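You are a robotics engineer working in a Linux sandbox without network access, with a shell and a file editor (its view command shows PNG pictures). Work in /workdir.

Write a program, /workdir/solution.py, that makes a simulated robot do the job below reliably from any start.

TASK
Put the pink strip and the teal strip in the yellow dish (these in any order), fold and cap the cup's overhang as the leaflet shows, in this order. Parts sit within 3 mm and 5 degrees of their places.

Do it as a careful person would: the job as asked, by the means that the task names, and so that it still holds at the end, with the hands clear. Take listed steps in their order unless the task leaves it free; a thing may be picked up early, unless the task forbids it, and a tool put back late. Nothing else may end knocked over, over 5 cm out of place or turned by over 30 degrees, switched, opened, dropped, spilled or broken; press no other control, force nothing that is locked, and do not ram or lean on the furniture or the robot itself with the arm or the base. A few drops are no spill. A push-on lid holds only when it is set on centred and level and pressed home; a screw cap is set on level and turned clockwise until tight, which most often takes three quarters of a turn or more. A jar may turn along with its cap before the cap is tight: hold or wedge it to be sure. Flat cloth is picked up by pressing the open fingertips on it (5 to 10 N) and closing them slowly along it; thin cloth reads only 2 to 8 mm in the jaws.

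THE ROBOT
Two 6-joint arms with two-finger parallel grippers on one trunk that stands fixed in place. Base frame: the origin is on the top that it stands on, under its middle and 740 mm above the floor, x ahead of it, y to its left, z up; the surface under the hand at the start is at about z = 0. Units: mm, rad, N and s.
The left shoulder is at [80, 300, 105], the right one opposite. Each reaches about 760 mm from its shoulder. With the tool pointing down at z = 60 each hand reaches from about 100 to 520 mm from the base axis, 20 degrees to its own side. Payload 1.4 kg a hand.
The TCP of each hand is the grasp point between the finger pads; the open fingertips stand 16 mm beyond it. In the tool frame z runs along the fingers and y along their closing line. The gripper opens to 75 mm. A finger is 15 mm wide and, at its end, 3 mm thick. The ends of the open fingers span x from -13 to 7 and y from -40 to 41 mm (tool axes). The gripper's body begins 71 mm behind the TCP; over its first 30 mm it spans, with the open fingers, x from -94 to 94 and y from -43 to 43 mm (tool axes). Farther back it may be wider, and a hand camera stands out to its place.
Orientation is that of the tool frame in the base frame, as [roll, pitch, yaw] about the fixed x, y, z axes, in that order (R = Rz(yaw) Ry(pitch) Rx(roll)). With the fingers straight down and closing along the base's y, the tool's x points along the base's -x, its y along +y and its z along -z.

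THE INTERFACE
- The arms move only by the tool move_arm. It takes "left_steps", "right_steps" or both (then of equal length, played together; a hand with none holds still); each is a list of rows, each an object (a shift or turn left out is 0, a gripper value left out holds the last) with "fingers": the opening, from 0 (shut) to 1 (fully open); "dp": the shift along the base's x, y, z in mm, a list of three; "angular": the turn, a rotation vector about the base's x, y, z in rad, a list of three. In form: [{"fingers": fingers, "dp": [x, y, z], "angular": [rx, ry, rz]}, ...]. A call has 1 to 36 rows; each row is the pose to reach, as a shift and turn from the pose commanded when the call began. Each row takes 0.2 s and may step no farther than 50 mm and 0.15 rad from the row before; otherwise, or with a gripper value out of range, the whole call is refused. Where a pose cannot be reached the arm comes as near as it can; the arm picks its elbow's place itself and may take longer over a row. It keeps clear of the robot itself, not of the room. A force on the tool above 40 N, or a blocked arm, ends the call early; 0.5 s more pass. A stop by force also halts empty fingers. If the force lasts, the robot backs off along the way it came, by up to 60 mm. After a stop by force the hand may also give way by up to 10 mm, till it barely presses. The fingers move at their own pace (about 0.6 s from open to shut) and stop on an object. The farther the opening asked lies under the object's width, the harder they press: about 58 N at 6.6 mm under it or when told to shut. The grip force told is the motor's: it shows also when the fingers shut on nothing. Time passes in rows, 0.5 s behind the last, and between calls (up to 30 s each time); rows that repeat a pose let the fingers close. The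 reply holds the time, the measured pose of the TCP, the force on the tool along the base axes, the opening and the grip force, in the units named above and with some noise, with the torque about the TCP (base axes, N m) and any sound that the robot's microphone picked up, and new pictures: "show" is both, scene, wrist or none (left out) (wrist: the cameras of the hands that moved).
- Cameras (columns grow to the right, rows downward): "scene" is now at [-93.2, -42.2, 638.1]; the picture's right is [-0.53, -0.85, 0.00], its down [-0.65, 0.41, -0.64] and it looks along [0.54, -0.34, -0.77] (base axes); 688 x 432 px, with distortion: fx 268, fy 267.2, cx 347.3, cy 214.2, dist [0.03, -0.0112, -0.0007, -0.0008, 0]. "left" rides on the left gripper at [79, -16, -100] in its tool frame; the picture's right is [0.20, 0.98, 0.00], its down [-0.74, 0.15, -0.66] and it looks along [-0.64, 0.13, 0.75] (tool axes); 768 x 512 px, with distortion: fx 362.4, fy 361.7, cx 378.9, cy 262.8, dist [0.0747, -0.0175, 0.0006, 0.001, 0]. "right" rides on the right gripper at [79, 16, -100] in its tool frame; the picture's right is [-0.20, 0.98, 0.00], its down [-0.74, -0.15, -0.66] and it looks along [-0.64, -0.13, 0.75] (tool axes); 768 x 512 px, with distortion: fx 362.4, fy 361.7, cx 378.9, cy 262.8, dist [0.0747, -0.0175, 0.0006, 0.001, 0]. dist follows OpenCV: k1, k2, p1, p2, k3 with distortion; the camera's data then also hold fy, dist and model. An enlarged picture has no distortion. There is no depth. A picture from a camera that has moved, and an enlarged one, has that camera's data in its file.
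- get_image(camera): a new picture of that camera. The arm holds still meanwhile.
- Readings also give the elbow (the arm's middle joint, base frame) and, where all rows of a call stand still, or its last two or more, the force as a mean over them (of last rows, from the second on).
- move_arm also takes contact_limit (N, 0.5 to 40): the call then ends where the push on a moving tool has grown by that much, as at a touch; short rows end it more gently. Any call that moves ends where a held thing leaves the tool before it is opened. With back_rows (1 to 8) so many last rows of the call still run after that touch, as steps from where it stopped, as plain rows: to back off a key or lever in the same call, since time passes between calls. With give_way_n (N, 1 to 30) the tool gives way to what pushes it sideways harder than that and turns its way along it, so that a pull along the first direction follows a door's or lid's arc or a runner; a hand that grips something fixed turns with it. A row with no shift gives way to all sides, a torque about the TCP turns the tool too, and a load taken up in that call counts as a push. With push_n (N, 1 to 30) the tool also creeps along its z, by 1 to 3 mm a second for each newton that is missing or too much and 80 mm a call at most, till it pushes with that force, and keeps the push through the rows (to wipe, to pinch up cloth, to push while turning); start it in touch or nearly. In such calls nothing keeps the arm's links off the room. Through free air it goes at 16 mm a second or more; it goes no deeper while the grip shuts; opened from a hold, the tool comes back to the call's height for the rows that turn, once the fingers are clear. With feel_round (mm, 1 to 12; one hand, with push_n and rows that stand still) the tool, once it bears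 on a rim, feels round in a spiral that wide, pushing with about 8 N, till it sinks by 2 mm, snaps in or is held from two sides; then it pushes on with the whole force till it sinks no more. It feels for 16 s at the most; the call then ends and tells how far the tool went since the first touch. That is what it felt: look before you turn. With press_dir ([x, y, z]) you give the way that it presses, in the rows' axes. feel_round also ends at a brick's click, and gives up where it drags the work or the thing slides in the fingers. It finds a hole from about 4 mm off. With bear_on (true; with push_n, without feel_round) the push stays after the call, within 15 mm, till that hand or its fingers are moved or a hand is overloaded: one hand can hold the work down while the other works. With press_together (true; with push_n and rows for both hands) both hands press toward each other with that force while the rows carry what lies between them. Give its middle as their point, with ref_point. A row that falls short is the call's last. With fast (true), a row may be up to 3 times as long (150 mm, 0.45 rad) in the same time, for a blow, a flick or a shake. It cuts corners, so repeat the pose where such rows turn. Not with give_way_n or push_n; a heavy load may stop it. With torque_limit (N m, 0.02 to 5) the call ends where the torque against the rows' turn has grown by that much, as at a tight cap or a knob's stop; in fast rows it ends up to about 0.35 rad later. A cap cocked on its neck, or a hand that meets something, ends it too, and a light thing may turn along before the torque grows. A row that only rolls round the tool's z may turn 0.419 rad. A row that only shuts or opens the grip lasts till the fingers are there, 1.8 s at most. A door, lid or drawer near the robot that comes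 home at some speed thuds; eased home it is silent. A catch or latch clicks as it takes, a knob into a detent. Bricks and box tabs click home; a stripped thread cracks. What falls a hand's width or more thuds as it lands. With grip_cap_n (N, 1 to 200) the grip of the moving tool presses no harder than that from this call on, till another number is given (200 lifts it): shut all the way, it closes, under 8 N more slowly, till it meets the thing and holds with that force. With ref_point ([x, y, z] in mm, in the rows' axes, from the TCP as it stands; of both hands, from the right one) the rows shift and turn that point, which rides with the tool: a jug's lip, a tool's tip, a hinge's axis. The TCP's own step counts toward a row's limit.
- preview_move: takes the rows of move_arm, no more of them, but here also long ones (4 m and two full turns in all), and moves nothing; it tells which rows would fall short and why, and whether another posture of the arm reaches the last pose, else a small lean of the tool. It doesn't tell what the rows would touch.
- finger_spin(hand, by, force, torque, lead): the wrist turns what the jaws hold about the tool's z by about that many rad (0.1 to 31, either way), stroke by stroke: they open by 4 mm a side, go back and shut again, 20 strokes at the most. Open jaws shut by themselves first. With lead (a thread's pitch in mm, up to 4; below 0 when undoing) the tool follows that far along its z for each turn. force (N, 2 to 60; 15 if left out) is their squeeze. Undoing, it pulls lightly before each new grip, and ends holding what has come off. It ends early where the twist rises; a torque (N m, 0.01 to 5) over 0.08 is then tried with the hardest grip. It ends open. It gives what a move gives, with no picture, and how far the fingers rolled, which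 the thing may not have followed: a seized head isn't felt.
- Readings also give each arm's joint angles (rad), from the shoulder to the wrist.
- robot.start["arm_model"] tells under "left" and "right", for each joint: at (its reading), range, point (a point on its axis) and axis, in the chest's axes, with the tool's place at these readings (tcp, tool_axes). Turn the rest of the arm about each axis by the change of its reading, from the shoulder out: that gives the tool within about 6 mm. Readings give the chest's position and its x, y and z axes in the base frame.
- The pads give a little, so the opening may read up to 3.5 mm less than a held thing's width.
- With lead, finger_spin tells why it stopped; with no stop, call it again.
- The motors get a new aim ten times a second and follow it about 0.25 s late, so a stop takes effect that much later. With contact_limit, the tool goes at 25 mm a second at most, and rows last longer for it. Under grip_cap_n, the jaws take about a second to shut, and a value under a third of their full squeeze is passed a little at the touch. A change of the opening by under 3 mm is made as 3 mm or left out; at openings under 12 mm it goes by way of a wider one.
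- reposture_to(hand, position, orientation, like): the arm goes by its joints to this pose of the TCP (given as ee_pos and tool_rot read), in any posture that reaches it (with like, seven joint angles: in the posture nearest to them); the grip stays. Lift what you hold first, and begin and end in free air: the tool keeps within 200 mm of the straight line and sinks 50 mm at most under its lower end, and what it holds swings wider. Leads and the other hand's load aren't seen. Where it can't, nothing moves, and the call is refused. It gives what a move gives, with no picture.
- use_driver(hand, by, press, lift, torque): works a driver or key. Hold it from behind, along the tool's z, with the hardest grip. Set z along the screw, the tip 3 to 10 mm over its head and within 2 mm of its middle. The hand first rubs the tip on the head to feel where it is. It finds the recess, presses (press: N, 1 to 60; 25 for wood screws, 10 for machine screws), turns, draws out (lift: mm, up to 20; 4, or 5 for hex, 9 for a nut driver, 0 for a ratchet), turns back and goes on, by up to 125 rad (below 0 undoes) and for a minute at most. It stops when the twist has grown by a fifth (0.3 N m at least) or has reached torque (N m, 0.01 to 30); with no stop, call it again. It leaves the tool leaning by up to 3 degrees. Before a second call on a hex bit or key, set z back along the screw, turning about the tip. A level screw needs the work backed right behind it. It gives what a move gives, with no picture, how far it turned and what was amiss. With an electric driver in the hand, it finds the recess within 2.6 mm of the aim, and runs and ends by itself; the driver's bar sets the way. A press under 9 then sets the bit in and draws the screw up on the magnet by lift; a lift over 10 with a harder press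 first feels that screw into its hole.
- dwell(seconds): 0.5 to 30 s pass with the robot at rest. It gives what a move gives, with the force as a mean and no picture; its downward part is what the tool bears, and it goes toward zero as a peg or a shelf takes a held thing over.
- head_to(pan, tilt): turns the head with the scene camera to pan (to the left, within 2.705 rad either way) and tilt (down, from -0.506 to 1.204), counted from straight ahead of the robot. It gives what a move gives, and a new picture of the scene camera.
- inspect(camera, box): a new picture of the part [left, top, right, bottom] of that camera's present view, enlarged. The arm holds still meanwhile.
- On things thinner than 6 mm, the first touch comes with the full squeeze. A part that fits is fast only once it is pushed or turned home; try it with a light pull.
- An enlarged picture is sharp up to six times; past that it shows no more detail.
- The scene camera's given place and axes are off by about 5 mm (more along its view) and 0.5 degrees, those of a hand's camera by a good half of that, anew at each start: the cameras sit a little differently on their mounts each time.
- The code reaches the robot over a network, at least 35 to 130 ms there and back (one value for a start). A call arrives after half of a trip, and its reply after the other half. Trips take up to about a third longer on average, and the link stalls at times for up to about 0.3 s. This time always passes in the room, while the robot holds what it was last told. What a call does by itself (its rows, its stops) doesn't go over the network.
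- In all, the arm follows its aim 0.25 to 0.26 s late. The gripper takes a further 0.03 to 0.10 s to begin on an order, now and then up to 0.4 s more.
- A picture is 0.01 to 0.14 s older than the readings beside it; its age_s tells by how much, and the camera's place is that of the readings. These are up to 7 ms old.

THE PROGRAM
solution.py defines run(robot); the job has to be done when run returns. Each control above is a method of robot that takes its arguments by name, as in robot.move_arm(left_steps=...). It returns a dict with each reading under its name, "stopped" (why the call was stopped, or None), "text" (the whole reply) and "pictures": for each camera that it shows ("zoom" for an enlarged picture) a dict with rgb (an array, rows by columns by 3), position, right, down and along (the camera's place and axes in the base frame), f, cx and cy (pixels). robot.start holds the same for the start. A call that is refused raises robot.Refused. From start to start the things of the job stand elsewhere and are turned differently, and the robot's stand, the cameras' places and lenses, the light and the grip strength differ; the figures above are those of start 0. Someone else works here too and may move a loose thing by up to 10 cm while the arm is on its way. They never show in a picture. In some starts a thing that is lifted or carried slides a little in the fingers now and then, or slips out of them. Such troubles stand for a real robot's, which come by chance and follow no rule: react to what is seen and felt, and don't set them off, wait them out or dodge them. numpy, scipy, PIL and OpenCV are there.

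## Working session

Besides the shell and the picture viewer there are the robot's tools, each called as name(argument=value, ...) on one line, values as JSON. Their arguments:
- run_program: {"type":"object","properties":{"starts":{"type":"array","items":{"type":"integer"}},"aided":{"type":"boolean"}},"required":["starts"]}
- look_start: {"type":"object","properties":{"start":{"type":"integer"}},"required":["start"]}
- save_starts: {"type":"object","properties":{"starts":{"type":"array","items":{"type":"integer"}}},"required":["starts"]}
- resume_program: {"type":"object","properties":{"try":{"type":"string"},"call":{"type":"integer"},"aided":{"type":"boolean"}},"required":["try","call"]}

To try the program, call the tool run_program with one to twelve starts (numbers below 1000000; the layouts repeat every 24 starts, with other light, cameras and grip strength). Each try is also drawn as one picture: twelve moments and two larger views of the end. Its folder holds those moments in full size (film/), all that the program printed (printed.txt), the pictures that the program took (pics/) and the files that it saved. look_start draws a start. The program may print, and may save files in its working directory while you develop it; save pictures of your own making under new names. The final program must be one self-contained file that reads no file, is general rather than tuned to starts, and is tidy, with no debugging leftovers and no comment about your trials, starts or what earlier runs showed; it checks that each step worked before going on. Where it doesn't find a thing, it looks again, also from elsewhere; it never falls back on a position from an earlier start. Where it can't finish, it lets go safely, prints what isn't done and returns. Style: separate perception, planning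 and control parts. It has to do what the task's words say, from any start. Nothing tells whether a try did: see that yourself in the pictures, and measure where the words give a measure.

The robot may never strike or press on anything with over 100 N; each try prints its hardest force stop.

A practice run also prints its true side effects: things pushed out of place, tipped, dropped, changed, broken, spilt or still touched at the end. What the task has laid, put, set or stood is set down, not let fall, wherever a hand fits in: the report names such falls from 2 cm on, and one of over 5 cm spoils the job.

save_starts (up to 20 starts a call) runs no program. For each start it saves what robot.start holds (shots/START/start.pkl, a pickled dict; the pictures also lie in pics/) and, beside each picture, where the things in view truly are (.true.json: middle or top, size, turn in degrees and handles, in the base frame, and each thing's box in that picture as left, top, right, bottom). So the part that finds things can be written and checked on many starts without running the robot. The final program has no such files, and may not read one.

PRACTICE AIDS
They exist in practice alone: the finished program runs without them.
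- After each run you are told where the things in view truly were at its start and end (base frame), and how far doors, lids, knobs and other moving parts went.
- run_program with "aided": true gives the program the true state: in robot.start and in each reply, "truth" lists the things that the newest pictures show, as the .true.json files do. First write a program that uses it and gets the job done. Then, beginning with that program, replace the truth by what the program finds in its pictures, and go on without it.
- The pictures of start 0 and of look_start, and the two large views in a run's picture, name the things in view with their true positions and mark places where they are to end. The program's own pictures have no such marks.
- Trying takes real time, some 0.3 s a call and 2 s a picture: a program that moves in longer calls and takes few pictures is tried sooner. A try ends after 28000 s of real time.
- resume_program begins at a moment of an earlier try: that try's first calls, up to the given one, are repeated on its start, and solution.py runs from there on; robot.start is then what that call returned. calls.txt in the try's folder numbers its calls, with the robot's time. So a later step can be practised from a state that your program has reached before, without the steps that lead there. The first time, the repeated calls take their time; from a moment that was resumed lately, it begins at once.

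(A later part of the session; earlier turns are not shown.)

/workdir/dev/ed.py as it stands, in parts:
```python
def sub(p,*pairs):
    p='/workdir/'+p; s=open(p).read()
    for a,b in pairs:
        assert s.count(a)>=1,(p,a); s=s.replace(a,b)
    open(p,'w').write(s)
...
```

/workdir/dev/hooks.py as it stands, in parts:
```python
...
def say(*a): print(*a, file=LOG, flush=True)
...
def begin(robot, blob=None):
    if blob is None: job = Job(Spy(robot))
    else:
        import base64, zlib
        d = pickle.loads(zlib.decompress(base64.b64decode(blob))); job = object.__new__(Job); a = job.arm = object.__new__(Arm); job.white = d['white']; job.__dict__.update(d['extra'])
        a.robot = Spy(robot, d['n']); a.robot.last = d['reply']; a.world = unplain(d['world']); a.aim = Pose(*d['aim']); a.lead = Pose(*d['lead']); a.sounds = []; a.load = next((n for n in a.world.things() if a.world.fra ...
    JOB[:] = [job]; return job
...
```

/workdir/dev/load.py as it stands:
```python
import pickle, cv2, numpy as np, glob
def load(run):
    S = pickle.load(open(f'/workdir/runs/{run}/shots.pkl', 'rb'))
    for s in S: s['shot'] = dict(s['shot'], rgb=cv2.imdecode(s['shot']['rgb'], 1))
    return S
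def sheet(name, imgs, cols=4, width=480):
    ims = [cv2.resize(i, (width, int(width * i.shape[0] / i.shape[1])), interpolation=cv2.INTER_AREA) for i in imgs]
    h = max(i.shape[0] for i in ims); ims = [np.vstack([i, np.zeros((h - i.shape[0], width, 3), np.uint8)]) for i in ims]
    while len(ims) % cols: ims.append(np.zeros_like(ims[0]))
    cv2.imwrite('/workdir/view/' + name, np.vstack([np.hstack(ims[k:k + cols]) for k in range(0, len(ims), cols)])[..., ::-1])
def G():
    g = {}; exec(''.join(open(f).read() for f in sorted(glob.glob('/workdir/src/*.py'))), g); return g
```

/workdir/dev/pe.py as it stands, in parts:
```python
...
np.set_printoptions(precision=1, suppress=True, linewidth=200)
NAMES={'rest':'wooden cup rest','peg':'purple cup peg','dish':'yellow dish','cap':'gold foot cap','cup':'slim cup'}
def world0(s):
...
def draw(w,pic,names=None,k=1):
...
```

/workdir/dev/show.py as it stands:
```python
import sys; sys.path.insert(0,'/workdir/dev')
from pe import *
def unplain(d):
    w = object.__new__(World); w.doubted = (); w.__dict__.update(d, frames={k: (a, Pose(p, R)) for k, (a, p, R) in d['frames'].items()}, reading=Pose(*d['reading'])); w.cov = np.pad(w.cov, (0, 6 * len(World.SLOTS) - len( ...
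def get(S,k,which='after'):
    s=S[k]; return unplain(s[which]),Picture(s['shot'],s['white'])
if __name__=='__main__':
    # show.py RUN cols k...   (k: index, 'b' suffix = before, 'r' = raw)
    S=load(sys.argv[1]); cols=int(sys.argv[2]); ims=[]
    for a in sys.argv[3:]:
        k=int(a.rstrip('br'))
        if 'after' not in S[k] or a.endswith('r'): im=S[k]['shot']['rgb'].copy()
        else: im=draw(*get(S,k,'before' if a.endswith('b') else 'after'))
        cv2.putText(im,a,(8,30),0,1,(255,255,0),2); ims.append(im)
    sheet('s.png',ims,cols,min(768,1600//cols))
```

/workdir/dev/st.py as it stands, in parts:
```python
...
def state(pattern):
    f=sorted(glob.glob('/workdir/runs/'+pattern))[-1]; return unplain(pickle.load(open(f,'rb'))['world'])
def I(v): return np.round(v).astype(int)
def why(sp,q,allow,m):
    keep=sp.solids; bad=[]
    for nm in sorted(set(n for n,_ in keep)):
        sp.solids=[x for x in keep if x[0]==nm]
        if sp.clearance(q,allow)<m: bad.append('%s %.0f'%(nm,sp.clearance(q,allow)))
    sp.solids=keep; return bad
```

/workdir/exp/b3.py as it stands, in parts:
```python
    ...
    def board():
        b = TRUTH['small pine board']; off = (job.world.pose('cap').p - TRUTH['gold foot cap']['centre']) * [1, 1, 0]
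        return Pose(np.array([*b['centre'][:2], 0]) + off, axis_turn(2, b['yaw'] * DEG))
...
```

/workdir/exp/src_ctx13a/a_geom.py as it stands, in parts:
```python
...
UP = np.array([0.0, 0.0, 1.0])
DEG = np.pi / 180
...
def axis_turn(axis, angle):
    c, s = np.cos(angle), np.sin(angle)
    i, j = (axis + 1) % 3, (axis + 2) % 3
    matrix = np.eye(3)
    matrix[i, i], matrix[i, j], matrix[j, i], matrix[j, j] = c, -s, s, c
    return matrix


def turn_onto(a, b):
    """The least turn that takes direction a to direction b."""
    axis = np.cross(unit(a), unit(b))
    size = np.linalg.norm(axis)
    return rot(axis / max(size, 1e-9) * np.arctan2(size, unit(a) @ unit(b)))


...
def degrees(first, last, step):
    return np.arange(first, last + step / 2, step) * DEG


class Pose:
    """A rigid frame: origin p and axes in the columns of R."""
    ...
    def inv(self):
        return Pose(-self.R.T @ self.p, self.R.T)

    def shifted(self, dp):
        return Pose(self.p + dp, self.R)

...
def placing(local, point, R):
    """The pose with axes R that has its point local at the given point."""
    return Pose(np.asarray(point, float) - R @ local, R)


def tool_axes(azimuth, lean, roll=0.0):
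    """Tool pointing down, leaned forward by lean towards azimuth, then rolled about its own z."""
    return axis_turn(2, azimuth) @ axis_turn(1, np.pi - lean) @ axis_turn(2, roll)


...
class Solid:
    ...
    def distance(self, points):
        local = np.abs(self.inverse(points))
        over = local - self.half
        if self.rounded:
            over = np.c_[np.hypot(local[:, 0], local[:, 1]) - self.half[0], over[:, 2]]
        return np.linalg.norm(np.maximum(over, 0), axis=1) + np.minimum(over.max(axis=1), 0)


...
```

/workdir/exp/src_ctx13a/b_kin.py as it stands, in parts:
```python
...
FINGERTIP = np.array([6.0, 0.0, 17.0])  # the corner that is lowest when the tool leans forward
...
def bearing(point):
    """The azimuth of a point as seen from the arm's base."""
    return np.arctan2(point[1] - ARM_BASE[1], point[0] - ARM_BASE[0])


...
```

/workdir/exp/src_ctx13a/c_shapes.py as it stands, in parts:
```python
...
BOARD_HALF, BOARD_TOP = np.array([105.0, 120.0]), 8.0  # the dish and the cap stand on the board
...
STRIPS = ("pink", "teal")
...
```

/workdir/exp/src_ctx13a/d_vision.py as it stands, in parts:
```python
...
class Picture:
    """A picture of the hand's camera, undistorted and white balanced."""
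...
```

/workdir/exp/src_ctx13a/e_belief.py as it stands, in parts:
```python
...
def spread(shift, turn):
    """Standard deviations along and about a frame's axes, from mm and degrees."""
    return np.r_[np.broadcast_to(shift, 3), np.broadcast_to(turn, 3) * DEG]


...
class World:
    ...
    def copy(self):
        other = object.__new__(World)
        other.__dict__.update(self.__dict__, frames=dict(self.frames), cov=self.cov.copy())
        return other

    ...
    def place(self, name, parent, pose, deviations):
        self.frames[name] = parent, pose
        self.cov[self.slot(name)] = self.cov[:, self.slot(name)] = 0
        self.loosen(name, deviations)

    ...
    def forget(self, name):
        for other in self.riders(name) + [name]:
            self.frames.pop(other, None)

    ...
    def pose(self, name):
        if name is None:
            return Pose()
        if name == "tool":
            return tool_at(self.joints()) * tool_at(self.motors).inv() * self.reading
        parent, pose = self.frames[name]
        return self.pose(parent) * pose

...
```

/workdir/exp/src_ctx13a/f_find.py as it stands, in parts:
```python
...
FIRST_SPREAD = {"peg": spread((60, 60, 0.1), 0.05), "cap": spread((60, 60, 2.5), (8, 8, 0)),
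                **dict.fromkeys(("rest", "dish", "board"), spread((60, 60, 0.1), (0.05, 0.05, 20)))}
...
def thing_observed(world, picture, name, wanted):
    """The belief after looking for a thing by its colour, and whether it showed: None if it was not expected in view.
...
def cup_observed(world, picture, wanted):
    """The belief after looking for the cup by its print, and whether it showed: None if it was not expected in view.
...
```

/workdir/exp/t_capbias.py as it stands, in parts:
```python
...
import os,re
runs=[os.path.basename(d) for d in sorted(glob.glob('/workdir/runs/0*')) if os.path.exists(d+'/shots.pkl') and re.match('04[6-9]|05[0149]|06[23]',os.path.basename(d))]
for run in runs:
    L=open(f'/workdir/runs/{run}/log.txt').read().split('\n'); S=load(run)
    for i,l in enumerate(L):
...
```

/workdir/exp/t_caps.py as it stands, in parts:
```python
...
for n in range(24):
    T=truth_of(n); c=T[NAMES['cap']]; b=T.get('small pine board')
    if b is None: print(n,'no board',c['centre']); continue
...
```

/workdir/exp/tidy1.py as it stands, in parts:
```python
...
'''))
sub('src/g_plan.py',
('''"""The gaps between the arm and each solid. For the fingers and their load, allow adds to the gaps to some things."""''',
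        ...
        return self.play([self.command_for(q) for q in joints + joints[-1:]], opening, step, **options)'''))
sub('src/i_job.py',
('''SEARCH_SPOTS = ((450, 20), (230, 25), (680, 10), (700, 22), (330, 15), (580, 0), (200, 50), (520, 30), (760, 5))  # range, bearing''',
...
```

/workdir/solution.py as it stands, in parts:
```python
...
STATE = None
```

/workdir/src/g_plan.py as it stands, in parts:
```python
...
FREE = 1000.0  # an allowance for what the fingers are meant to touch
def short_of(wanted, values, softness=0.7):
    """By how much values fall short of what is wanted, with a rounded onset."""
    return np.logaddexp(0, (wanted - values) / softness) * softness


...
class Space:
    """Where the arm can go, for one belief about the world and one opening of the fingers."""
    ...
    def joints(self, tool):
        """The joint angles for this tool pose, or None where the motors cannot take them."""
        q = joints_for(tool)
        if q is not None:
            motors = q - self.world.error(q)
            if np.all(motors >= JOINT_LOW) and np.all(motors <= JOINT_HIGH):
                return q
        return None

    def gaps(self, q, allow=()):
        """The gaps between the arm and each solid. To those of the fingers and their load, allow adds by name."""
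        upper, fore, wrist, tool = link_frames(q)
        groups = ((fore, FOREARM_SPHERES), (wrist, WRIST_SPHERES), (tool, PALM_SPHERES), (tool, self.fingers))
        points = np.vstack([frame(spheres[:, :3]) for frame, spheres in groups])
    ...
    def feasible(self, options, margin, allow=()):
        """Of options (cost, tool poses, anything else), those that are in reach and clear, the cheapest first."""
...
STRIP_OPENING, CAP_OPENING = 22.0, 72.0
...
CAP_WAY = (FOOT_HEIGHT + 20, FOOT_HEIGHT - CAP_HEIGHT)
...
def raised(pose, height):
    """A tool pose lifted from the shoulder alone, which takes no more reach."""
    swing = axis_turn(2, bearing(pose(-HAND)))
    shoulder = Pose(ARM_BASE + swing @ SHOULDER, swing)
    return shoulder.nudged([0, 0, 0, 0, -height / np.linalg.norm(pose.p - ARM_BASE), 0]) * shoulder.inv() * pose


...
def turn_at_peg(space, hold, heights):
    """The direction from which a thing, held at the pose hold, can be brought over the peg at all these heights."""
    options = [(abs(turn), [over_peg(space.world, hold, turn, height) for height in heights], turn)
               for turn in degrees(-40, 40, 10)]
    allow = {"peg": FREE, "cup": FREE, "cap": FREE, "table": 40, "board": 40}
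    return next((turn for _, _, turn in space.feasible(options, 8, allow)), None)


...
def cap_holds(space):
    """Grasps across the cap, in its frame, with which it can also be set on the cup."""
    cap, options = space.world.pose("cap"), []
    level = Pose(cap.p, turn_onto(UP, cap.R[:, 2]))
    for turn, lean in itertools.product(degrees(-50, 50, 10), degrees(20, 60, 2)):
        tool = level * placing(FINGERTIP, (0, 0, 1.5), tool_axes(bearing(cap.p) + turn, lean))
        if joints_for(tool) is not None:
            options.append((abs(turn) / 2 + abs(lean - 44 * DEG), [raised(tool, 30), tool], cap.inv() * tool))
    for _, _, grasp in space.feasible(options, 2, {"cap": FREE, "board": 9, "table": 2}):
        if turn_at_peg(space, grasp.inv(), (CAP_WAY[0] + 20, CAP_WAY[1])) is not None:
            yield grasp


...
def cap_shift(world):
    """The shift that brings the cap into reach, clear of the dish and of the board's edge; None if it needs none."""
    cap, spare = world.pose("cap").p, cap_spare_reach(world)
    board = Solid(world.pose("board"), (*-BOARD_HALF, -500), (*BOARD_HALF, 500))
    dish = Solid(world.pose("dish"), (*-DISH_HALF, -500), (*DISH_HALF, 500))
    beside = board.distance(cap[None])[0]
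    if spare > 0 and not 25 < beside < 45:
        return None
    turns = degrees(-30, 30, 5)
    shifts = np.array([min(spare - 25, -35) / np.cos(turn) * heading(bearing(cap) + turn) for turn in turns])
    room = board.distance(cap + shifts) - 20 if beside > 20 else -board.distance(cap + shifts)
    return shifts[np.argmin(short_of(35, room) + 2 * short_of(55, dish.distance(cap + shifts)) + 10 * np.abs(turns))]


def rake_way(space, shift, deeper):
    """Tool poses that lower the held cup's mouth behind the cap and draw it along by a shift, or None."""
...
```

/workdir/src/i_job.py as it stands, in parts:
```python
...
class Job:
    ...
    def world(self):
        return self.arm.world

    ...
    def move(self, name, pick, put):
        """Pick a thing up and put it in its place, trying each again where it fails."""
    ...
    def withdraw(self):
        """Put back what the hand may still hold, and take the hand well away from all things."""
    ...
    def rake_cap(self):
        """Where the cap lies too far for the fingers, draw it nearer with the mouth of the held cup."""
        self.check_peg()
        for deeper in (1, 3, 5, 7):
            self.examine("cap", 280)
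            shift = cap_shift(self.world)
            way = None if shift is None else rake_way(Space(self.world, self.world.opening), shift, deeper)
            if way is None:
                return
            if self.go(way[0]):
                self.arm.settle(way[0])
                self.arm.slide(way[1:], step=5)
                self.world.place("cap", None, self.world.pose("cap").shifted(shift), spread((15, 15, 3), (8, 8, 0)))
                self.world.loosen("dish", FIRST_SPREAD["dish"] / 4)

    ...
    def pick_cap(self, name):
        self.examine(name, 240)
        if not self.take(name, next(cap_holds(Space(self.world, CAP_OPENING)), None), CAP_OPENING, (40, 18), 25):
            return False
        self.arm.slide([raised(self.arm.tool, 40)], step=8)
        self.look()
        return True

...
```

```bash
cd /workdir && export PYTHONPATH=$PYTHONPATH:dev && cat dev/st.py dev/pe.py; cat > exp/t_hook.py <<'E'
from st import *
import sys
run=sys.argv[1]; S=load(run)
def unplain(d):
    w = object.__new__(World); w.doubted = (); w.__dict__.update(d, frames={k: (a, Pose(p, R)) for k, (a, p, R) in d['frames'].items()}, reading=Pose(*d['reading'])); return w
np.set_printoptions(precision=1,suppress=True,linewidth=200)
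ims=[]
for k in map(int,sys.argv[2:]):
    s=S[k]; w=unplain(s['before']); pic=Picture(s['shot'],s['white']); T=s['truth']
    def rep(tag):
        c=w.pose('cap'); print('  ',tag,'tool',w.pose('tool').p,'cap',c((0,0,6)),'tilt',c.R[:2,2]/DEG,'dish',w.pose('dish').p,'off',(w.offsets+w.play)/DEG)
    print(k,'true cap',T['gold foot cap']['centre'],T['gold foot cap'].get('tilt'),'dish',T['yellow dish']['centre'],T['yellow dish']['yaw'],'board',T['small pine board']['centre'], s['seen'])
    rep('before'); w,_=cup_observed(w,pic,False); rep('cup')
    for n in ('cap','peg','dish','rest'):
        w,sh=thing_observed(w,pic,n,n in('cap','peg'))
        if sh is not None: rep(n+str(sh))
    ims.append(draw(w,pic))
sheet('s.png',ims,2,640)
E
python exp/t_hook.py 069_start792041 49 50 51 64
```

```text
import sys; sys.path.insert(0,'/workdir/dev')
from show import *
def state(pattern):
    f=sorted(glob.glob('/workdir/runs/'+pattern))[-1]; return unplain(pickle.load(open(f,'rb'))['world'])
def I(v): return np.round(v).astype(int)
def why(sp,q,allow,m):
    keep=sp.solids; bad=[]
    for nm in sorted(set(n for n,_ in keep)):
        sp.solids=[x for x in keep if x[0]==nm]
        if sp.clearance(q,allow)<m: bad.append('%s %.0f'%(nm,sp.clearance(q,allow)))
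    sp.solids=keep; return bad
import sys; sys.path.insert(0,'/workdir/dev')
from load import *
g=G(); globals().update(g)
np.set_printoptions(precision=1, suppress=True, linewidth=200)
NAMES={'rest':'wooden cup rest','peg':'purple cup peg','dish':'yellow dish','cap':'gold foot cap','cup':'slim cup'}
def world0(s):
    sh=s['shot']; axes=Rotation.from_matrix(np.array([sh['right'],sh['down'],sh['along']]).T).as_matrix()
    w=World(reading_of(s['reply']).inv()*Pose(sh['position'],axes)); feed(w,s); return w
def feed(w,s):
    r=s['reply']; w.follow(np.array(r['right_joint angles'])[[0,1,3,4,5,6]],reading_of(r),r['right_gripper_width'])
def draw(w,pic,names=None,k=1):
    im=np.clip(pic.rgb,0,255).astype(np.uint8).copy()
    if k!=1: im=cv2.resize(im,None,fx=k,fy=k,interpolation=cv2.INTER_CUBIC)
    for n in names or ['tool']+w.things():
        ps=w.seen_from_camera(n); m=np.zeros(im.shape[:2],np.uint8)
        for p in ps:
            if p[:,2].max()>10: cv2.fillConvexPoly(m,cv2.convexHull((((pic.pixels(p)+.5)*k-.5)*8).astype(np.int32)),1,shift=3)
        cv2.drawContours(im,cv2.findContours(m,cv2.RETR_LIST,cv2.CHAIN_APPROX_NONE)[0],-1,(255,0,0) if n in('tool','teal') else (0,255,0) if n!='cup' else (0,0,255),1)
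    return im
49 true cap [780.0, -254.0, 13.0] 14 dish [686.0, -109.0, 23.0] 1.0 board [687.0, -155.0, 4.0] ['pink strip', 'dish', 'teal strip', 'purple cup peg', 'slim cup', 'gold foot cap', 'fifth vinyl tab', 'fourth vinyl tab', 'sixth vinyl tab', 'third vinyl tab', 'leaflet', 'small pine board', 'yellow dish']
   before tool [ 710.1 -274.5  174.5] cap [ 773.5 -244.2    9.5] tilt [ 5.4 -5.2] dish [ 676.7 -100.     7.9] off [ 0.1  0.3 -0.5  2.  -1.7  0.9]
   cup tool [ 710.1 -274.5  174.5] cap [ 773.5 -244.2    9.5] tilt [ 5.4 -5.2] dish [ 676.7 -100.     7.9] off [ 0.1  0.3 -0.5  2.  -1.7  0.9]
   capTrue tool [ 710.9 -271.4  177. ] cap [ 773.4 -244.3    9.5] tilt [ 5.5 -5.3] dish [ 676.7 -100.1    7.9] off [ 0.4  0.3 -0.7  1.8 -1.6  0.7]
50 true cap [780.0, -254.0, 13.0] 14 dish [686.0, -109.0, 23.0] 1.0 board [687.0, -155.0, 4.0] ['pink strip', 'dish', 'teal strip', 'purple cup peg', 'slim cup', 'gold foot cap', 'fifth vinyl tab', 'fourth vinyl tab', 'sixth vinyl tab', 'third vinyl tab', 'leaflet', 'small pine board', 'yellow dish']
   before tool [ 685.3 -251.5  192.8] cap [ 704.1 -231.5    9.5] tilt [ 5.5 -5.3] dish [ 676.7 -100.1    7.9] off [ 0.   0.3 -0.5  2.  -1.7  0.8]
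   cup tool [ 685.3 -251.5  192.8] cap [ 704.1 -231.5    9.5] tilt [ 5.5 -5.3] dish [ 676.7 -100.1    7.9] off [ 0.   0.3 -0.5  2.  -1.7  0.8]
   capTrue tool [ 683.9 -250.3  186.7] cap [ 766.  -247.9    4.3] tilt [10.  -6.1] dish [ 676.7 -100.1    7.9] off [ 0.1  0.4  0.   2.2 -1.8  0.9]
   dishTrue tool [ 683.7 -249.4  187.7] cap [ 766.1 -246.1    5.3] tilt [ 9.9 -6.3] dish [ 673.2 -105.6    7.9] off [ 0.1  0.4 -0.1  2.2 -2.   1. ]
51 true cap [724.0, -286.0, 12.0] 11 dish [679.0, -104.0, 23.0] -3.0 board [676.0, -150.0, 4.0] ['pink strip', 'dish', 'teal strip', 'purple cup peg', 'slim cup', 'gold foot cap', 'fifth vinyl tab', 'fourth vinyl tab', 'sixth vinyl tab', 'third vinyl tab', 'leaflet', 'small pine board', 'yellow dish']
   before tool [ 687.9 -253.8  187.7] cap [ 704.7 -233.5    5.2] tilt [ 9.4 -6.2] dish [ 672.5 -104.5    7.9] off [ 0.   0.3 -0.5  2.  -1.7  0.9]
   cup tool [ 687.9 -253.8  187.7] cap [ 704.7 -233.5    5.2] tilt [ 9.4 -6.2] dish [ 672.5 -104.5    7.9] off [ 0.   0.3 -0.5  2.  -1.7  0.9]
   capTrue tool [ 687.1 -249.7  184.8] cap [ 716.7 -271.4    0. ] tilt [ 2.5 -1.9] dish [ 672.5 -104.4    7.9] off [ 0.3  0.4 -0.3  2.1 -2.   0.9]
   dishTrue tool [ 687.  -250.2  184.4] cap [ 716.5 -272.2   -0.3] tilt [ 2.6 -1.8] dish [667.3 -99.5   7.9] off [ 0.3  0.4 -0.2  2.1 -1.9  0.9]
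64 true cap [724.0, -286.0, 12.0] 11 dish [679.0, -104.0, 23.0] -3.0 board [676.0, -150.0, 4.0] ['pink strip', 'dish', 'teal strip', 'purple cup peg', 'slim cup', 'gold foot cap', 'small pine board', 'yellow dish', 'leaflet', 'fifth vinyl tab', 'fourth vinyl tab']
   before tool [ 661.7 -256.8  113.3] cap [ 717.1 -276.1    8.5] tilt [-2.7 -9.1] dish [666.8 -95.1   7.9] off [ 0.   0.3 -0.5  1.9 -1.8  0.8]
   cup tool [ 661.7 -256.8  113.3] cap [ 717.1 -276.1    8.5] tilt [-2.7 -9.1] dish [666.8 -95.1   7.9] off [ 0.   0.3 -0.5  1.9 -1.8  0.8]
   capTrue tool [ 661.5 -255.9  114.9] cap [ 717.6 -275.9    8.4] tilt [-2.7 -9. ] dish [666.9 -94.9   7.9] off [ 0.   0.2 -0.6  2.1 -1.9  0.8]
```

View /workdir/view/s.png

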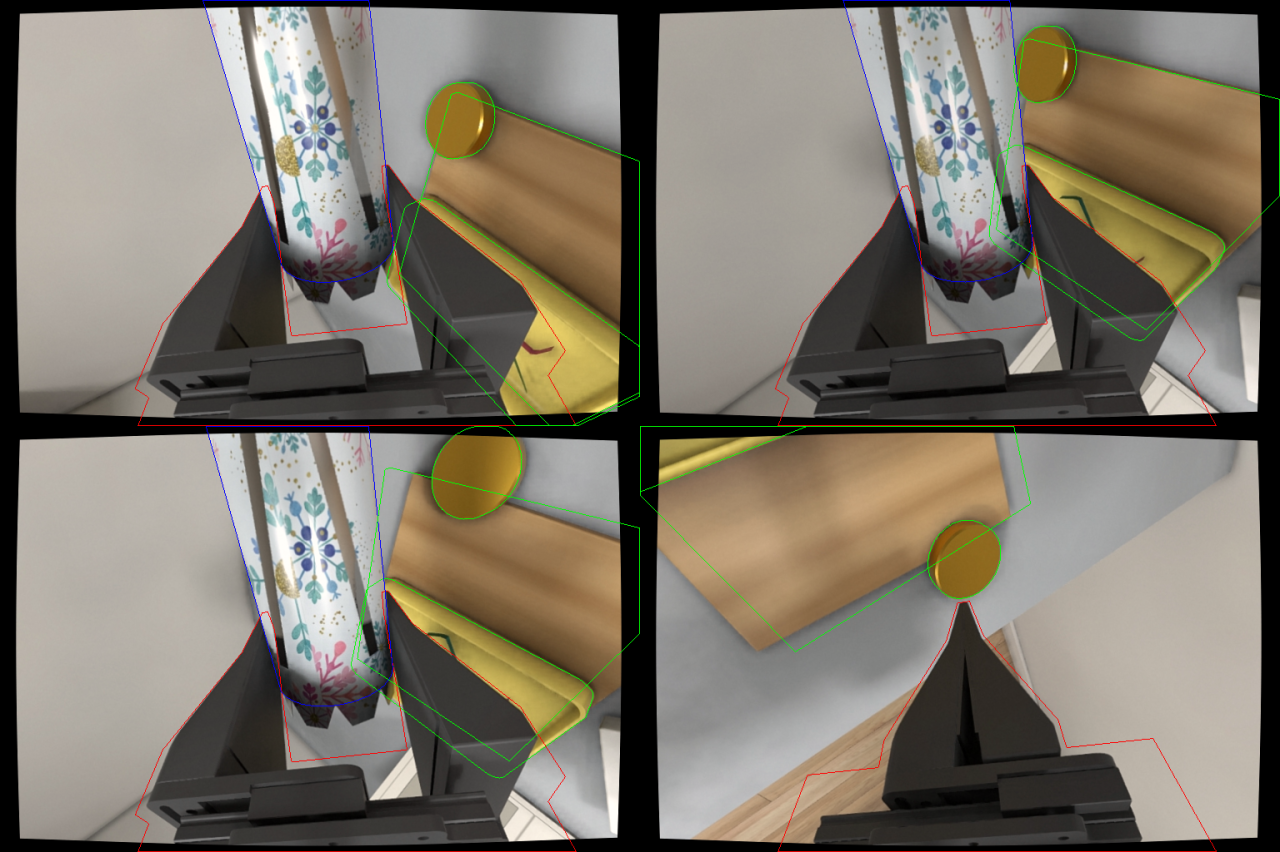

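```bash
cd /workdir && export PYTHONPATH=$PYTHONPATH:dev && cat > exp/t_hook2.py <<'E'
from st import *
w=state('069_start792041/state_pick_cap_cap_171.pkl')
cap=w.pose('cap'); print(cap.p, cap.R[:,2]/DEG)
sp=Space(w,CAP_OPENING)
def scan(w,verbose=False):
    sp=Space(w,CAP_OPENING); cap=w.pose('cap'); level = Pose(cap.p, turn_onto(UP, cap.R[:, 2])); ok=[]
    for turn, lean in itertools.product(degrees(-50, 50, 10), degrees(20, 60, 2)):
        tool = level * placing(FINGERTIP, (0, 0, 1.5), tool_axes(bearing(cap.p) + turn, lean))
        q=sp.joints(tool)
        if q is not None and sp.joints(raised(tool,30)) is not None:
            bad=why(sp,q,{"cap": FREE, "board": 9, "table": 2},2)
            if verbose and abs(turn)<0.4 and lean<55*DEG: print(I(turn/DEG),I(lean/DEG),bad)
            if not bad: ok.append((int(round(turn/DEG)),int(round(lean/DEG))))
    return ok
scan(w,True)
for x in (690,705,717,730):
  for tilt,z in ((0,8),(0,5),(0,0),(0,-3),(10,5.5),(10,2.5),(14,7.2),(14,4)):
    w2=w.copy(); w2.place('cap',None,Pose((x,-276 if tilt else -240 if z>3 else -320,z),axis_turn(0,tilt*DEG)),np.zeros(6)); ok=scan(w2)
    print(x,tilt,z,len(ok),ok[:6])
E
python exp/t_hook2.py; sed -n 1,200p src/b_kin.py | grep -n "SPHERES\|FINGERTIP\|def finger_spheres" -A3 | head -60
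```

```text
[ 717.9 -275.     2.4] [-2.7 -9.  56.5]
-20 42 ['table -0']
-20 44 ['table -0']
-20 46 ['table -0']
-20 48 ['table -0']
-20 50 ['table -0']
-20 52 ['board -2', 'table -0']
-20 54 ['board -7', 'table -0']
-10 40 ['table -0']
-10 42 ['table -0']
-10 44 ['table -0']
-10 46 ['table -0']
-10 48 ['table -0']
-10 50 ['board -1', 'table -0']
-10 52 ['board -6', 'table -0']
-10 54 ['board -11', 'table -3']
0 40 ['table 0']
0 42 ['table 0']
0 44 ['table 0']
0 46 ['table 0']
0 48 ['board -0', 'table 0']
0 50 ['board -5', 'table -0']
0 52 ['board -10', 'table -2']
0 54 ['board -14', 'table -6']
10 40 ['table 1']
10 42 ['table 0']
10 44 ['table 0']
10 46 ['table 0']
10 48 ['table 0']
10 50 ['table -1']
10 52 ['table -6']
10 54 ['table -10']
20 42 ['table 1']
20 44 ['table 1']
20 46 ['table 1']
20 48 ['table 0']
20 50 ['table -4']
20 52 ['table -9']
20 54 ['table -14']
690 0 8 55 [(-20, 40), (-20, 42), (-20, 44), (-20, 46), (-20, 48), (-20, 50)]
690 0 5 48 [(-20, 40), (-20, 42), (-20, 44), (-20, 46), (-20, 48), (-20, 50)]
690 0 0 48 [(-40, 46), (-40, 48), (-30, 42), (-30, 44), (-30, 46), (-30, 48)]
690 0 -3 0 []
690 10 5.5 63 [(-40, 46), (-40, 48), (-40, 50), (-40, 52), (-40, 54), (-40, 56)]
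690 10 2.5 0 []
690 14 7.2 31 [(-40, 46), (-40, 48), (-40, 50), (-40, 52), (-40, 54), (-40, 56)]
690 14 4 0 []
705 0 8 35 [(-20, 44), (-20, 46), (-20, 48), (-20, 50), (-10, 42), (-10, 44)]
705 0 5 30 [(-20, 44), (-20, 46), (-20, 48), (-20, 50), (-10, 42), (-10, 44)]
705 0 0 32 [(-30, 46), (-30, 48), (-20, 42), (-20, 44), (-20, 46), (-20, 48)]
705 0 -3 0 []
705 10 5.5 45 [(-40, 50), (-40, 52), (-40, 54), (-30, 46), (-30, 48), (-30, 50)]
705 10 2.5 0 []
705 14 7.2 20 [(-40, 50), (-40, 52), (-40, 54), (-40, 56), (-40, 58), (-30, 46)]
705 14 4 0 []
717 0 8 24 [(-20, 46), (-20, 48), (-20, 50), (-10, 44), (-10, 46), (-10, 48)]
717 0 5 21 [(-20, 46), (-20, 48), (-20, 50), (-10, 44), (-10, 46), (-10, 48)]
717 0 0 19 [(-30, 48), (-20, 46), (-20, 48), (-10, 44), (-10, 46), (-10, 48)]
717 0 -3 0 []
717 10 5.5 30 [(-40, 54), (-30, 48), (-30, 50), (-30, 52), (-30, 54), (-30, 56)]
717 10 2.5 0 []
717 14 7.2 14 [(-40, 54), (-40, 56), (-40, 58), (-30, 48), (-30, 50), (-30, 52)]
717 14 4 0 []
730 0 8 13 [(-20, 50), (-10, 48), (-10, 50), (0, 46), (0, 48), (0, 50)]
730 0 5 11 [(-20, 50), (-10, 48), (-10, 50), (0, 46), (0, 48), (0, 50)]
730 0 0 11 [(-20, 48), (-10, 46), (-10, 48), (0, 46), (0, 48), (0, 50)]
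730 0 -3 0 []
730 10 5.5 20 [(-30, 52), (-30, 54), (-30, 56), (-20, 48), (-20, 50), (-20, 52)]
730 10 2.5 0 []
730 14 7.2 6 [(-30, 52), (-30, 54), (-30, 56), (-30, 58), (20, 48), (20, 50)]
730 14 4 0 []
15:FINGERTIP = np.array([6.0, 0.0, 17.0])  # the corner that is lowest when the tool leans forward
16-# Sections of a finger from its tip back: z, least x, thickness.
17-FINGER_SECTIONS = np.array([[17.9, -6, 2.8], [-9, -29, 7.6], [-52, -74, 26], [-71, -94, 26]])
18-CAMERA_AT = np.array([78.2, 16.5, -100.0])
--
46:    return q + (axes * np.cross(tool_at(q)(FINGERTIP) - points, -force * UP)).sum(axis=1) / STIFFNESS
47-
48-
49-def joints_for(tool):
--
89:def finger_spheres(opening):
90-    spheres = []
91-    for z in (16, 9, 1, -9, -22, -37, -52, -64):
92-        x, thick = (np.interp(-z, -FINGER_SECTIONS[:, 0], FINGER_SECTIONS[:, k]) for k in (1, 2))
--
100:PALM_SPHERES = np.vstack([
101-    np.c_[corners((-86, -58, -30, -2), (-35, -12, 12, 35), (-72, -90)), np.full(32, 9)],
102-    beads((-44, 0, -120), (-44, 0, -166), 35, 3),
103-    beads((5, 3, -118), (60, 13, -104), 7, 4),
--
105:WRIST_SPHERES = np.vstack([beads((0, -10, 0), (0, 10, 0), 38, 2), beads((0, 0, 74), (-60, 0, 74), 36, 3)])
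106:FOREARM_SPHERES = np.vstack([beads((0, -10, 0), (0, 10, 0), 45, 2), beads((-55, 0, 50), (-60, 0, 215), 32, 6)])
```

```bash
cd /workdir && export PYTHONPATH=$PYTHONPATH:dev && python - <<'E'
from ed import sub
sub('src/g_plan.py',
 ("""    for _, _, grasp in space.feasible(options, 2, {"cap": FREE, "board": 9, "table": 2}):
        if turn_at_peg(space, grasp.inv(), (CAP_WAY[0] + 20, CAP_WAY[1])) is not None:
            yield grasp
""",
  """    for sunk in (0, 7):  # a cap that touches the table may seem to be sunk in it
        for _, _, grasp in space.feasible(options, 2, {"cap": FREE, "board": 9 + sunk, "table": 2 + sunk}):
            if turn_at_peg(space, grasp.inv(), (CAP_WAY[0] + 20, CAP_WAY[1])) is not None:
                yield grasp
"""),
 ("""        return None
    turns = degrees(-30, 30, 5)
""",
  """        return None
    to_far_edge, to_right_edge = BOARD_HALF + world.pose("board").inv()(cap)[:2] * [-1, 1]
    if to_far_edge < 22 and -10 < to_right_edge < 26:  # tipped over the corner, it hooks on it if drawn straight back
        return world.pose("board").R @ [-28, -28, 0]
    turns = degrees(-30, 30, 5)
"""))
sub('src/i_job.py',
 ("""                self.world.place("cap", None, self.world.pose("cap").shifted(shift), spread((15, 15, 3), (8, 8, 0)))
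""",
  """                drawn = np.r_[(self.world.pose("cap").p + shift)[:2], BOARD_TOP]
                self.world.place("cap", None, Pose(drawn), FIRST_SPREAD["cap"])
"""))
E
cat > exp/t_hook3.py <<'E'
from st import *
w=state('069_start792041/state_put_cup_cup_114.pkl'); sh=cap_shift(w); print(sh)
way=rake_way(Space(w,w.opening),sh,1)
for p in way:
    c=p*w.frames['cup'][1]; print(I(p.p),'mouth',I(c((0,0,-82.5))),'tilt',I(np.arccos(c.R[2,2])/DEG))
print(I(w.pose('cap').p), I(w.pose('dish').p))
E
python exp/t_hook3.py; ./mk.sh '069_start792041/state_put_cup_cup_114.pkl' 3
```

```text
[-27.  -28.9   0. ]
[ 790 -192  198] mouth [ 827 -188   60] tilt 13
[ 795 -191  156] mouth [ 824 -188   16] tilt 10
[ 755 -233  156] mouth [ 784 -231   16] tilt 10
[ 758 -226  198] mouth [ 795 -223   60] tilt 14
[ 773 -243    4] [ 676 -100    8]
runs/069_start792041/state_put_cup_cup_114.pklresume at call 114
```

resume_program(try="069_start792041", call=114, aided=true)

```text
start 792041: the program ran to its end; ended at 529 s after 96 calls; force stops 0; side effects: none; picture: runs/070_start792041/film.png
truly, at the start (base frame, mm): pink strip middle [214.0, -159.0, 84.0], turned -33.0 degrees; dish top [686.0, -109.0, 12.0], turned 1.0 degrees; teal strip middle [234.0, -135.0, 82.0], turned 161.0 degrees; purple cup peg middle [478.0, -127.0, 91.0], turned -56.0 degrees; slim cup middle [217.0, -146.0, 50.0], turned -116.0 degrees; gold foot cap middle [780.0, -254.0, 13.0], turned 178.0 degrees; fifth vinyl tab middle [292.0, -193.0, 73.0], turned to -4.0 degrees (shut 90.0, open 0.0); fourth vinyl tab middle [300.0, -176.0, 73.0], turned to -4.0 degrees (shut 90.0, open 0.0); leaflet middle [464.0, 115.0, 133.0], turned -2.0 degrees; wooden cup rest middle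 [222.0, -149.0, 23.0], turned -26.0 degrees; small pine board middle [687.0, -155.0, 4.0], turned 1.0 degrees; yellow dish middle [686.0, -109.0, 23.0], turned 1.0 degrees
truly, at the end (base frame, mm): pink strip middle [689.0, -111.0, 15.0], turned 2.0 degrees; dish top [686.0, -108.0, 12.0], turned 1.0 degrees; teal strip middle [669.0, -104.0, 20.0], turned 138.0 degrees; purple cup peg middle [478.0, -127.0, 91.0], turned -56.0 degrees; slim cup middle [478.0, -127.0, 113.0], turned -66.0 degrees; gold foot cap middle [478.0, -127.0, 195.0], turned 69.0 degrees; leaflet middle [464.0, 115.0, 133.0], turned -2.0 degrees; wooden cup rest middle [222.0, -150.0, 23.0], turned -26.0 degrees
truly, parts that move: fifth vinyl tab turns from 90 (shut) to 0 (open) degrees: -4 at the start, -4 to 90 on the way, 90 at the end; fourth vinyl tab turns from 90 (shut) to 0 (open) degrees: -4 at the start, -4 to 90 on the way, 89.7 at the end; sixth vinyl tab turns from 90 (shut) to 0 (open) degrees: -4 at the start, -4 to 90 on the way, 90 at the end; third vinyl tab turns from 90 (shut) to 0 (open) degrees: -4 at the start, -4 to 90 on the way, 90 at the end; seventh vinyl tab turns from 90 (shut) to 0 (open) degrees: -4 at the start, -4 to 90 on the way, 90 at the end; second vinyl tab turns from 90 (shut) to 0 (open) degrees: -4 at the start, -4 to 90 on the way, 90 at the end; eighth vinyl tab turns from 90 (shut) to 0 (open) degrees: -4 at the start, -4 to 90 on the way, 90 at the end; first vinyl tab turns from 90 (shut) to 0 (open) degrees: -4 at the start, -4 to 90 on the way, 90 at the end
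done
```

```bash
cd /workdir && export PYTHONPATH=$PYTHONPATH:dev && cat > dev/rake.py <<'E'
"""rake.py RUN... : the true cap and board through the rake, and the cap's log"""
import sys,pickle,glob,re
for r in sys.argv[1:]:
  for d in sorted(glob.glob(f'/workdir/runs/{r}*')):
    S=pickle.load(open(d+'/shots.pkl','rb')); last=None; print('==',d.split('/')[-1])
    for k,s in enumerate(S):
        T=s['truth']
        if 'gold foot cap' not in T or 'small pine board' not in T: continue
        c=T['gold foot cap']; b=T['small pine board']; now=(c['centre'],c.get('tilt'),b['centre'][:2],b['yaw'])
        if now!=last and c['centre'][2]<30: print('  pic',k,'#',s['n'],*now)
        last=now
    L=open(d+'/log.txt').read(); part=L[L.find('> rake_cap'):L.find('> fold_tabs')]
    print('  strokes',len(re.findall(r'> examine cap',part))-1,'| picks',L.count('> pick_cap'),'puts',L.count('> put_cap'),'|',' '.join(re.findall(r'cap\([^)]*\)\[[^\]]*\]',part)),'DONE' if 'DONE' in L else 'FAILED')
E
python dev/rake.py 070; awk '/rake_cap/{f=1} /fold_tabs/{f=0} f' runs/070_start792041/log.txt | cut -c1-150 | sed -n 8,44p;  awk '/CHECKPOINT pick_cap/{f=1} f' runs/070_start792041/log.txt | cut -c1-170 | head -50
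```

```text
== 070_start792041
  pic 0 # 114 [780.0, -254.0, 13.0] 14 [687.0, -155.0] 1.0
  pic 3 # 125 [769.0, -286.0, 12.0] 11 [687.0, -155.0] 1.0
  pic 4 # 131 [768.0, -276.0, 12.0] 13 [687.0, -155.0] 1.0
  pic 5 # 137 [786.0, -227.0, 14.0] 0 [687.0, -154.0] 1.0
  pic 6 # 144 [712.0, -228.0, 14.0] 0 [687.0, -154.0] 1.0
  strokes 3 | picks 1 puts 1 | cap(3.9,0.6)[-7. 10. -3.] cap(11.9,10.0)[-12.   6.   1.] cap(57.5,5.5)[-7.  5.  1.] cap(75.5,1.8)[-8.  6. -1.] DONE
    pic 1 #117 dish(7.1,0.6) peg(5.1,0.5)[-8.  6.] cup(0.1,0.1)[-6.  3.  1.] 
   > examine cap 280
    > go
      #118 t283 r25 p [ 712.7 -278.6  194.6] w 53.5/51 F [ 1. -0. -1.] off [-4.6  1.4 -9.1] dq [ 1 -1  2 22 -2 11]
    pic 2 #119 cap(3.9,0.6)[-7. 10. -3.] cup(0.4,0.4)[-6. 12. -1.] 
   > go
      #120 t290 r25 p [ 795.3 -203.2  216.8] w 53.5/51 F [10.  1. -1.] off [ -0.3  -0.4 -10.3] dq [ 0  5 -8 26 -1 -1]
      #121 t291 r2 p [ 791.7 -198.5  213.6] w 53.5/51 F [ 9.  2. -2.] off [ -0.8  -0.1 -16. ] dq [ 0  3  0 28 -2 -2]
      #122 t292 r2 p [ 791.5 -198.4  220.6] w 53.5/51 F [-1. -1. -2.] off [ -0.7  -0.3 -14.3] dq [ 0  2  3 22  2 -2]
      #123 t299 r31 p [ 759.  -233.1  219.2] w 53.5/51 F [-0. -0. -4.] off [ -0.3  -0.5 -14.5] dq [-1  4  2 19  0  1]
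   > examine cap 280
    > go
      #124 t305 r25 p [ 684.5 -262.7  207.5] w 53.5/51 F [-4. -2. -3.] off [ 0.   1.4 -6.5] dq [ -1   2   0   8 -10  10]
    pic 3 #125 cap(11.9,10.0)[-12.   6.   1.] cup(0.5,0.6)[-11.   8.   0.] 
   > go
      #126 t311 r22 p [ 788.6 -321.1  210.5] w 53.5/51 F [ 5. -0. -0.] off [ -0.9   0.5 -12.3] dq [ 1  2 -1 24  4 -2]
      #127 t312 r2 p [ 789.3 -321.7  214. ] w 53.5/51 F [ 5.  1. -1.] off [ -1.   -0.4 -14.7] dq [ 0  2  5 20  1 -3]
      #128 t313 r2 p [ 789.6 -320.6  217. ] w 53.5/51 F [ 8. -1. -1.] off [ -0.8   0.1 -14.1] dq [ 0  2  4 20  1  1]
      #129 t321 r35 p [ 731.1 -289.9  214.2] w 53.5/51 F [-1.  0. -3.] off [ -0.8  -0.1 -15. ] dq [ 0  3  3 20  0 -1]
   > examine cap 280
    > go
      #130 t326 r25 p [ 692.9 -275.4  215. ] w 53.5/51 F [-4. -0. -4.] off [-4.2  0.7 -8. ] dq [ 0 -1  5 12 -5  8]
    pic 4 #131 dish(4.8,0.9)[-8.  4.] cap(57.5,5.5)[-7.  5.  1.] cup(2.7,2.3)[-7.  7.  1.] 
   > go
      #132 t334 r25 p [ 797.4 -312.1  208.7] w 53.5/51 F [-1.  1. -2.] off [ -1.3  -0.5 -13.8] dq [ 0  2  3 21  1 -1]
      #133 t335 r2 p [ 796.3 -311.3  213.6] w 53.5/51 F [ 7.  0. -2.] off [ -0.2  -0.2 -15. ] dq [ 0  6 -5 27  0 -3]
      #134 t336 r2 p [ 795.6 -311.2  214.8] w 53.5/51 F [ 8. -1. -1.] off [ -0.2  -0.1 -14.9] dq [ 0  6 -5 27 -1  0]
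      #135 t344 r36 p [ 731.2 -278.3  215. ] w 53.5/51 F [-1.  0. -5.] off [ -0.6   0.  -12.9] dq [ 1  3 -1 23  3 -2]
   > examine cap 280
    > go
      #136 t349 r25 p [ 693.5 -265.   215.3] w 53.5/51 F [ 4. -0. -1.] off [-3.2  0.3 -8.2] dq [ 0  0  5  9 -4  9]
    pic 5 #137 dish(1.7,0.2)[-9.  4.] cap(75.5,1.8)[-8.  6. -1.] cup(0.3,0.5)[-7.  8. -1.] 
   > go
      #138 t357 r25 p [ 809.6 -223.4  209.8] w 53.5/51 F [-7. -1. -1.] off [ -0.4  -0.1 -12.2] dq [ 0  2  0 22 -1 -2]
      #139 t358 r2 p [ 807.4 -222.8  209.1] w 53.5/51 F [10. -0. -1.] off [ -0.7   0.4 -16. ] dq [ 0  2  2 29 -1 -2]
      #140 t359 r2 p [ 808.5 -222.5  214.4] w 53.5/50 F [ 5.  0. -1.] off [  0.6   1.  -14.4] dq [ 1  7 -4 23  2 -2]
      #141 t367 r36 p [ 722.9 -232.7  208.2] w 53.5/51 F [-1.  0. -3.] off [ -0.6   0.2 -13. ] dq [ 1  2  1 23  2  0]
CHECKPOINT pick_cap_cap_178 178
 > pick_cap cap
  > examine cap 240
   > go
      #179 t474 r31 p [ 655.9 -210.2  129.9] w 0.0/40 F [-6.  0. -3.] off [ 2.5 -0.4  1.5] dq [ -2  13 -28  15  -3  -6]
    pic 18 #180 cap(2.3,0.1)[-8.  7. -1.] 
  > take cap 72.0 25
   > reach cap 72.0
    > go 72.0
      #181 t481 r27 p [ 678.5 -229.    65.9] w 71.8/0 F [-1. -0.  1.] off [ 1.9 -0.8  1.2] dq [  0   9 -20  14   4   4]
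    pic 19 #182 cap(4.1,0.4)[-8.  8. -1.] 
      #183 t483 r2 p [ 675.8 -227.8   60.3] w 71.8/0 F [6. 1. 0.] off [ 0.8 -0.7 -2.1] dq [  0   8 -13  11   4   2]
      #184 t484 r2 p [ 676.6 -227.    61.9] w 71.8/0 F [6. 0. 0.] off [ 0.9  0.1 -2.5] dq [  1   8 -12   9   3   0]
    pic 20 #185 cap(1.1,0.1)[-8.  8. -1.] 
      #186 t486 r5 p [ 693.1 -224.9   52.6] w 71.8/0 F [ 6. -0.  1.] off [ 1.8 -0.3  2.2] dq [  0   5 -15   9   3   0]
    pic 21 #187 cap(1.2,0.2)[-8.  8. -1.] 
      #188 t488 r5 p [ 706.  -224.1   37.8] w 71.8/0 F [-7. -1.  0.] off [ 2.1 -1.3  2.3] dq [ 0  1 -4 -2  5  1]
    pic 22 #189 cap(1.9,0.4)[-8.  8. -1.] 
      #190 t490 r2 p [ 705.8 -224.1   36.5] w 71.8/0 F [-7. -1. -1.] off [ 2.4 -0.9  2.4] dq [  0   8 -20  11   5   0]
    pic 23 #191 cap(0.9,0.2)[-8.  8. -1.] 
      #192 t492 r4 p [ 705.4 -224.4   35.1] w 58.9/24 F [5. 0. 2.] off [ 2.  -1.2  1. ] dq [  0  11 -23  15   4   1]
      #193 t494 r6 p [ 708.4 -223.1   72.6] w 58.9/24 F [-4. -1. -1.] off [ 1.8  0.3 -0.2] dq [  1  13 -26  16   3  -1]
    pic 24 #194 cap(0.2,0.5)[-8.  8. -3.] 
CHECKPOINT put_cap_cap_194 194
 > put_cap cap
  > go
      #195 t501 r24 p [ 469.2 -127.4  237.4] w 58.9/24 F [3. 1. 1.] off [ 1.  -1.4 -1.2] dq [-1  2 -1  1  4 -2]
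    pic 25 #196 cap(0.0,0.1)[-8.  6.  0.] cup(1.1,0.1)[-9.  6. -0.] 
      #197 t503 r3 p [ 470.3 -126.4  230.1] w 58.9/24 F [1. 0. 1.] off [ 1.7 -1.1 -0.6] dq [-1  6 -9  7  4 -3]
    pic 26 #198 cap(0.1,0.0)[-8.  6.  0.] cup(0.5,0.1)[-9.  6. -0.] 
      #199 t505 r3 p [ 469.8 -126.6  224.6] w 58.9/24 F [1. 0. 0.] off [ 1.1 -0.9 -1. ] dq [ 0  6 -8  7  2 -3]
    pic 27 #200 cap(0.1,0.0)[-7.  5. -1.] cup(0.2,0.0)[-9.  6. -0.] 
      #201 t508 r7 p [ 471.7 -125.7  216. ] w 58.9/25 F [4. 1. 2.] off [2.9 0.1 0.7] dq [ 0  6 -8  2  3 -3]
      #202 t510 r4 p [ 470.1 -126.   214.7] w 74.8/0 F [0. 0. 1.] off [ 1.3 -0.2 -0.6] dq [ 0  5 -5  4  2 -2]
  > back_off 50
      #203 t511 r6 p [ 438.4 -139.5  249.5] w 74.8/0 F [ 1. -0.  1.] off [ 1.6 -0.4 -0.7] dq [ 0  2  0 -3  4 -1]
  > press_cap
   > go 0
      #204 t515 r13 p [ 473.9 -123.6  250. ] w 0.0/34 F [6. 2. 4.] off [ 1.  -0.6 -0.6] dq [ 0  1 -1 -1  2 -1]
    pic 28 #205 dish(1.2,0.0)[-11.   7.] cap(2.1,0.1)[-7.  5. -1.] cup(1.3,0.0)[-8.  6. -0.] 
      #206 t518 r8 p [ 476.2 -124.   226.5] w 0.0/34 F [3. 2. 3.] off [ 1.4 -0.8 -0.6] dq [ -1  10 -15  11   1  -2]
      #207 t523 r24 p [ 476.  -123.9  226.2] w 0.0/34 F [4. 2. 2.] off [ 0.8 -0.7 -0.7] dq [-1  5 -7  5  0 -2] | heard: snap
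      #208 t525 r4 p [ 476.8 -123.5  251.6] w 0.0/34 F [-6. -3. -5.] off [ 1.6 -0.2 -0.3] dq [-1  3 -4  0  0 -2]
> withdraw
 > go
      #209 t529 r19 p [ 359.2 -190.5  325.4] w 0.0/34 F [2. 0. 2.] off [ 1.1 -0.4 -1.3] dq [ 0  7 -6  6  1 -5]
    pic 29 #210 dish(0.7,0.6) cap(1.8,0.6)[-7.  7. -0.] rest(3.7,0.5)[-9.  5.] 
DONE
END {"pink strip": {"name": "pink strip", "centre": [689.0, -111.0, 15.0], "size": [128.0, 11.0, 22.0], "yaw": 2.0, "tilt": 104, "foot_top_z": [7.0, 24.0]}, "dish": {"nam
```

```bash
cd /workdir && export PYTHONPATH=$PYTHONPATH:dev && python - <<'E'
from ed import sub
sub('src/g_plan.py',
 ("""    room = board.distance(cap + shifts) - 20 if beside > 20 else -board.distance(cap + shifts)
    return shifts[np.argmin(short_of(35, room) + 2 * short_of(55, dish.distance(cap + shifts)) + 10 * np.abs(turns))]
""",
  """    # From the table it is drawn away from the board, from the board's edge along it, and else well onto the board.
    ends = board.distance(cap + shifts)
    faults = short_of(55, ends) if beside > 20 else np.abs(ends - beside) if beside > -4 else short_of(35, -ends)
    return shifts[np.argmin(faults + 2 * short_of(55, dish.distance(cap + shifts)) + 10 * np.abs(turns))]
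"""),("[-28, -28, 0]","[-25, -25, 0]"))
sub('src/i_job.py', ("for deeper in (1, 3, 5, 7):","for deeper in range(1, 7):"))
E
cat > exp/rake_only.py <<'E'
@guarded
def run(robot):
    job = begin(robot, STATE); first = globals().get('FIRST', 0)
    steps = [job.survey, *[lambda n=n: job.move(n, job.pick_strip, job.put_strip) for n in STRIPS], lambda: job.move("cup", job.pick_cup, job.put_cup), lambda: (say('> fold_tabs'), [job.pick_cap('cap') or job.pick_cap('cap')], say('HELD', job.arm.load, job.world.opening))]
    if not first: steps[1:3] = [lambda: [job.world.forget(s) for s in ()]]
    try:
        for s in steps[first:]: s()
    finally: job.withdraw()
    say('DONE'); print('done')
E
./build.sh exp/all.py; python -c "
for s in range(17,1000000,24*4211): print(s,end=', ')"
```

```text
17, 101081, 202145, 303209, 404273, 505337, 606401, 707465, 808529, 909593, 
```

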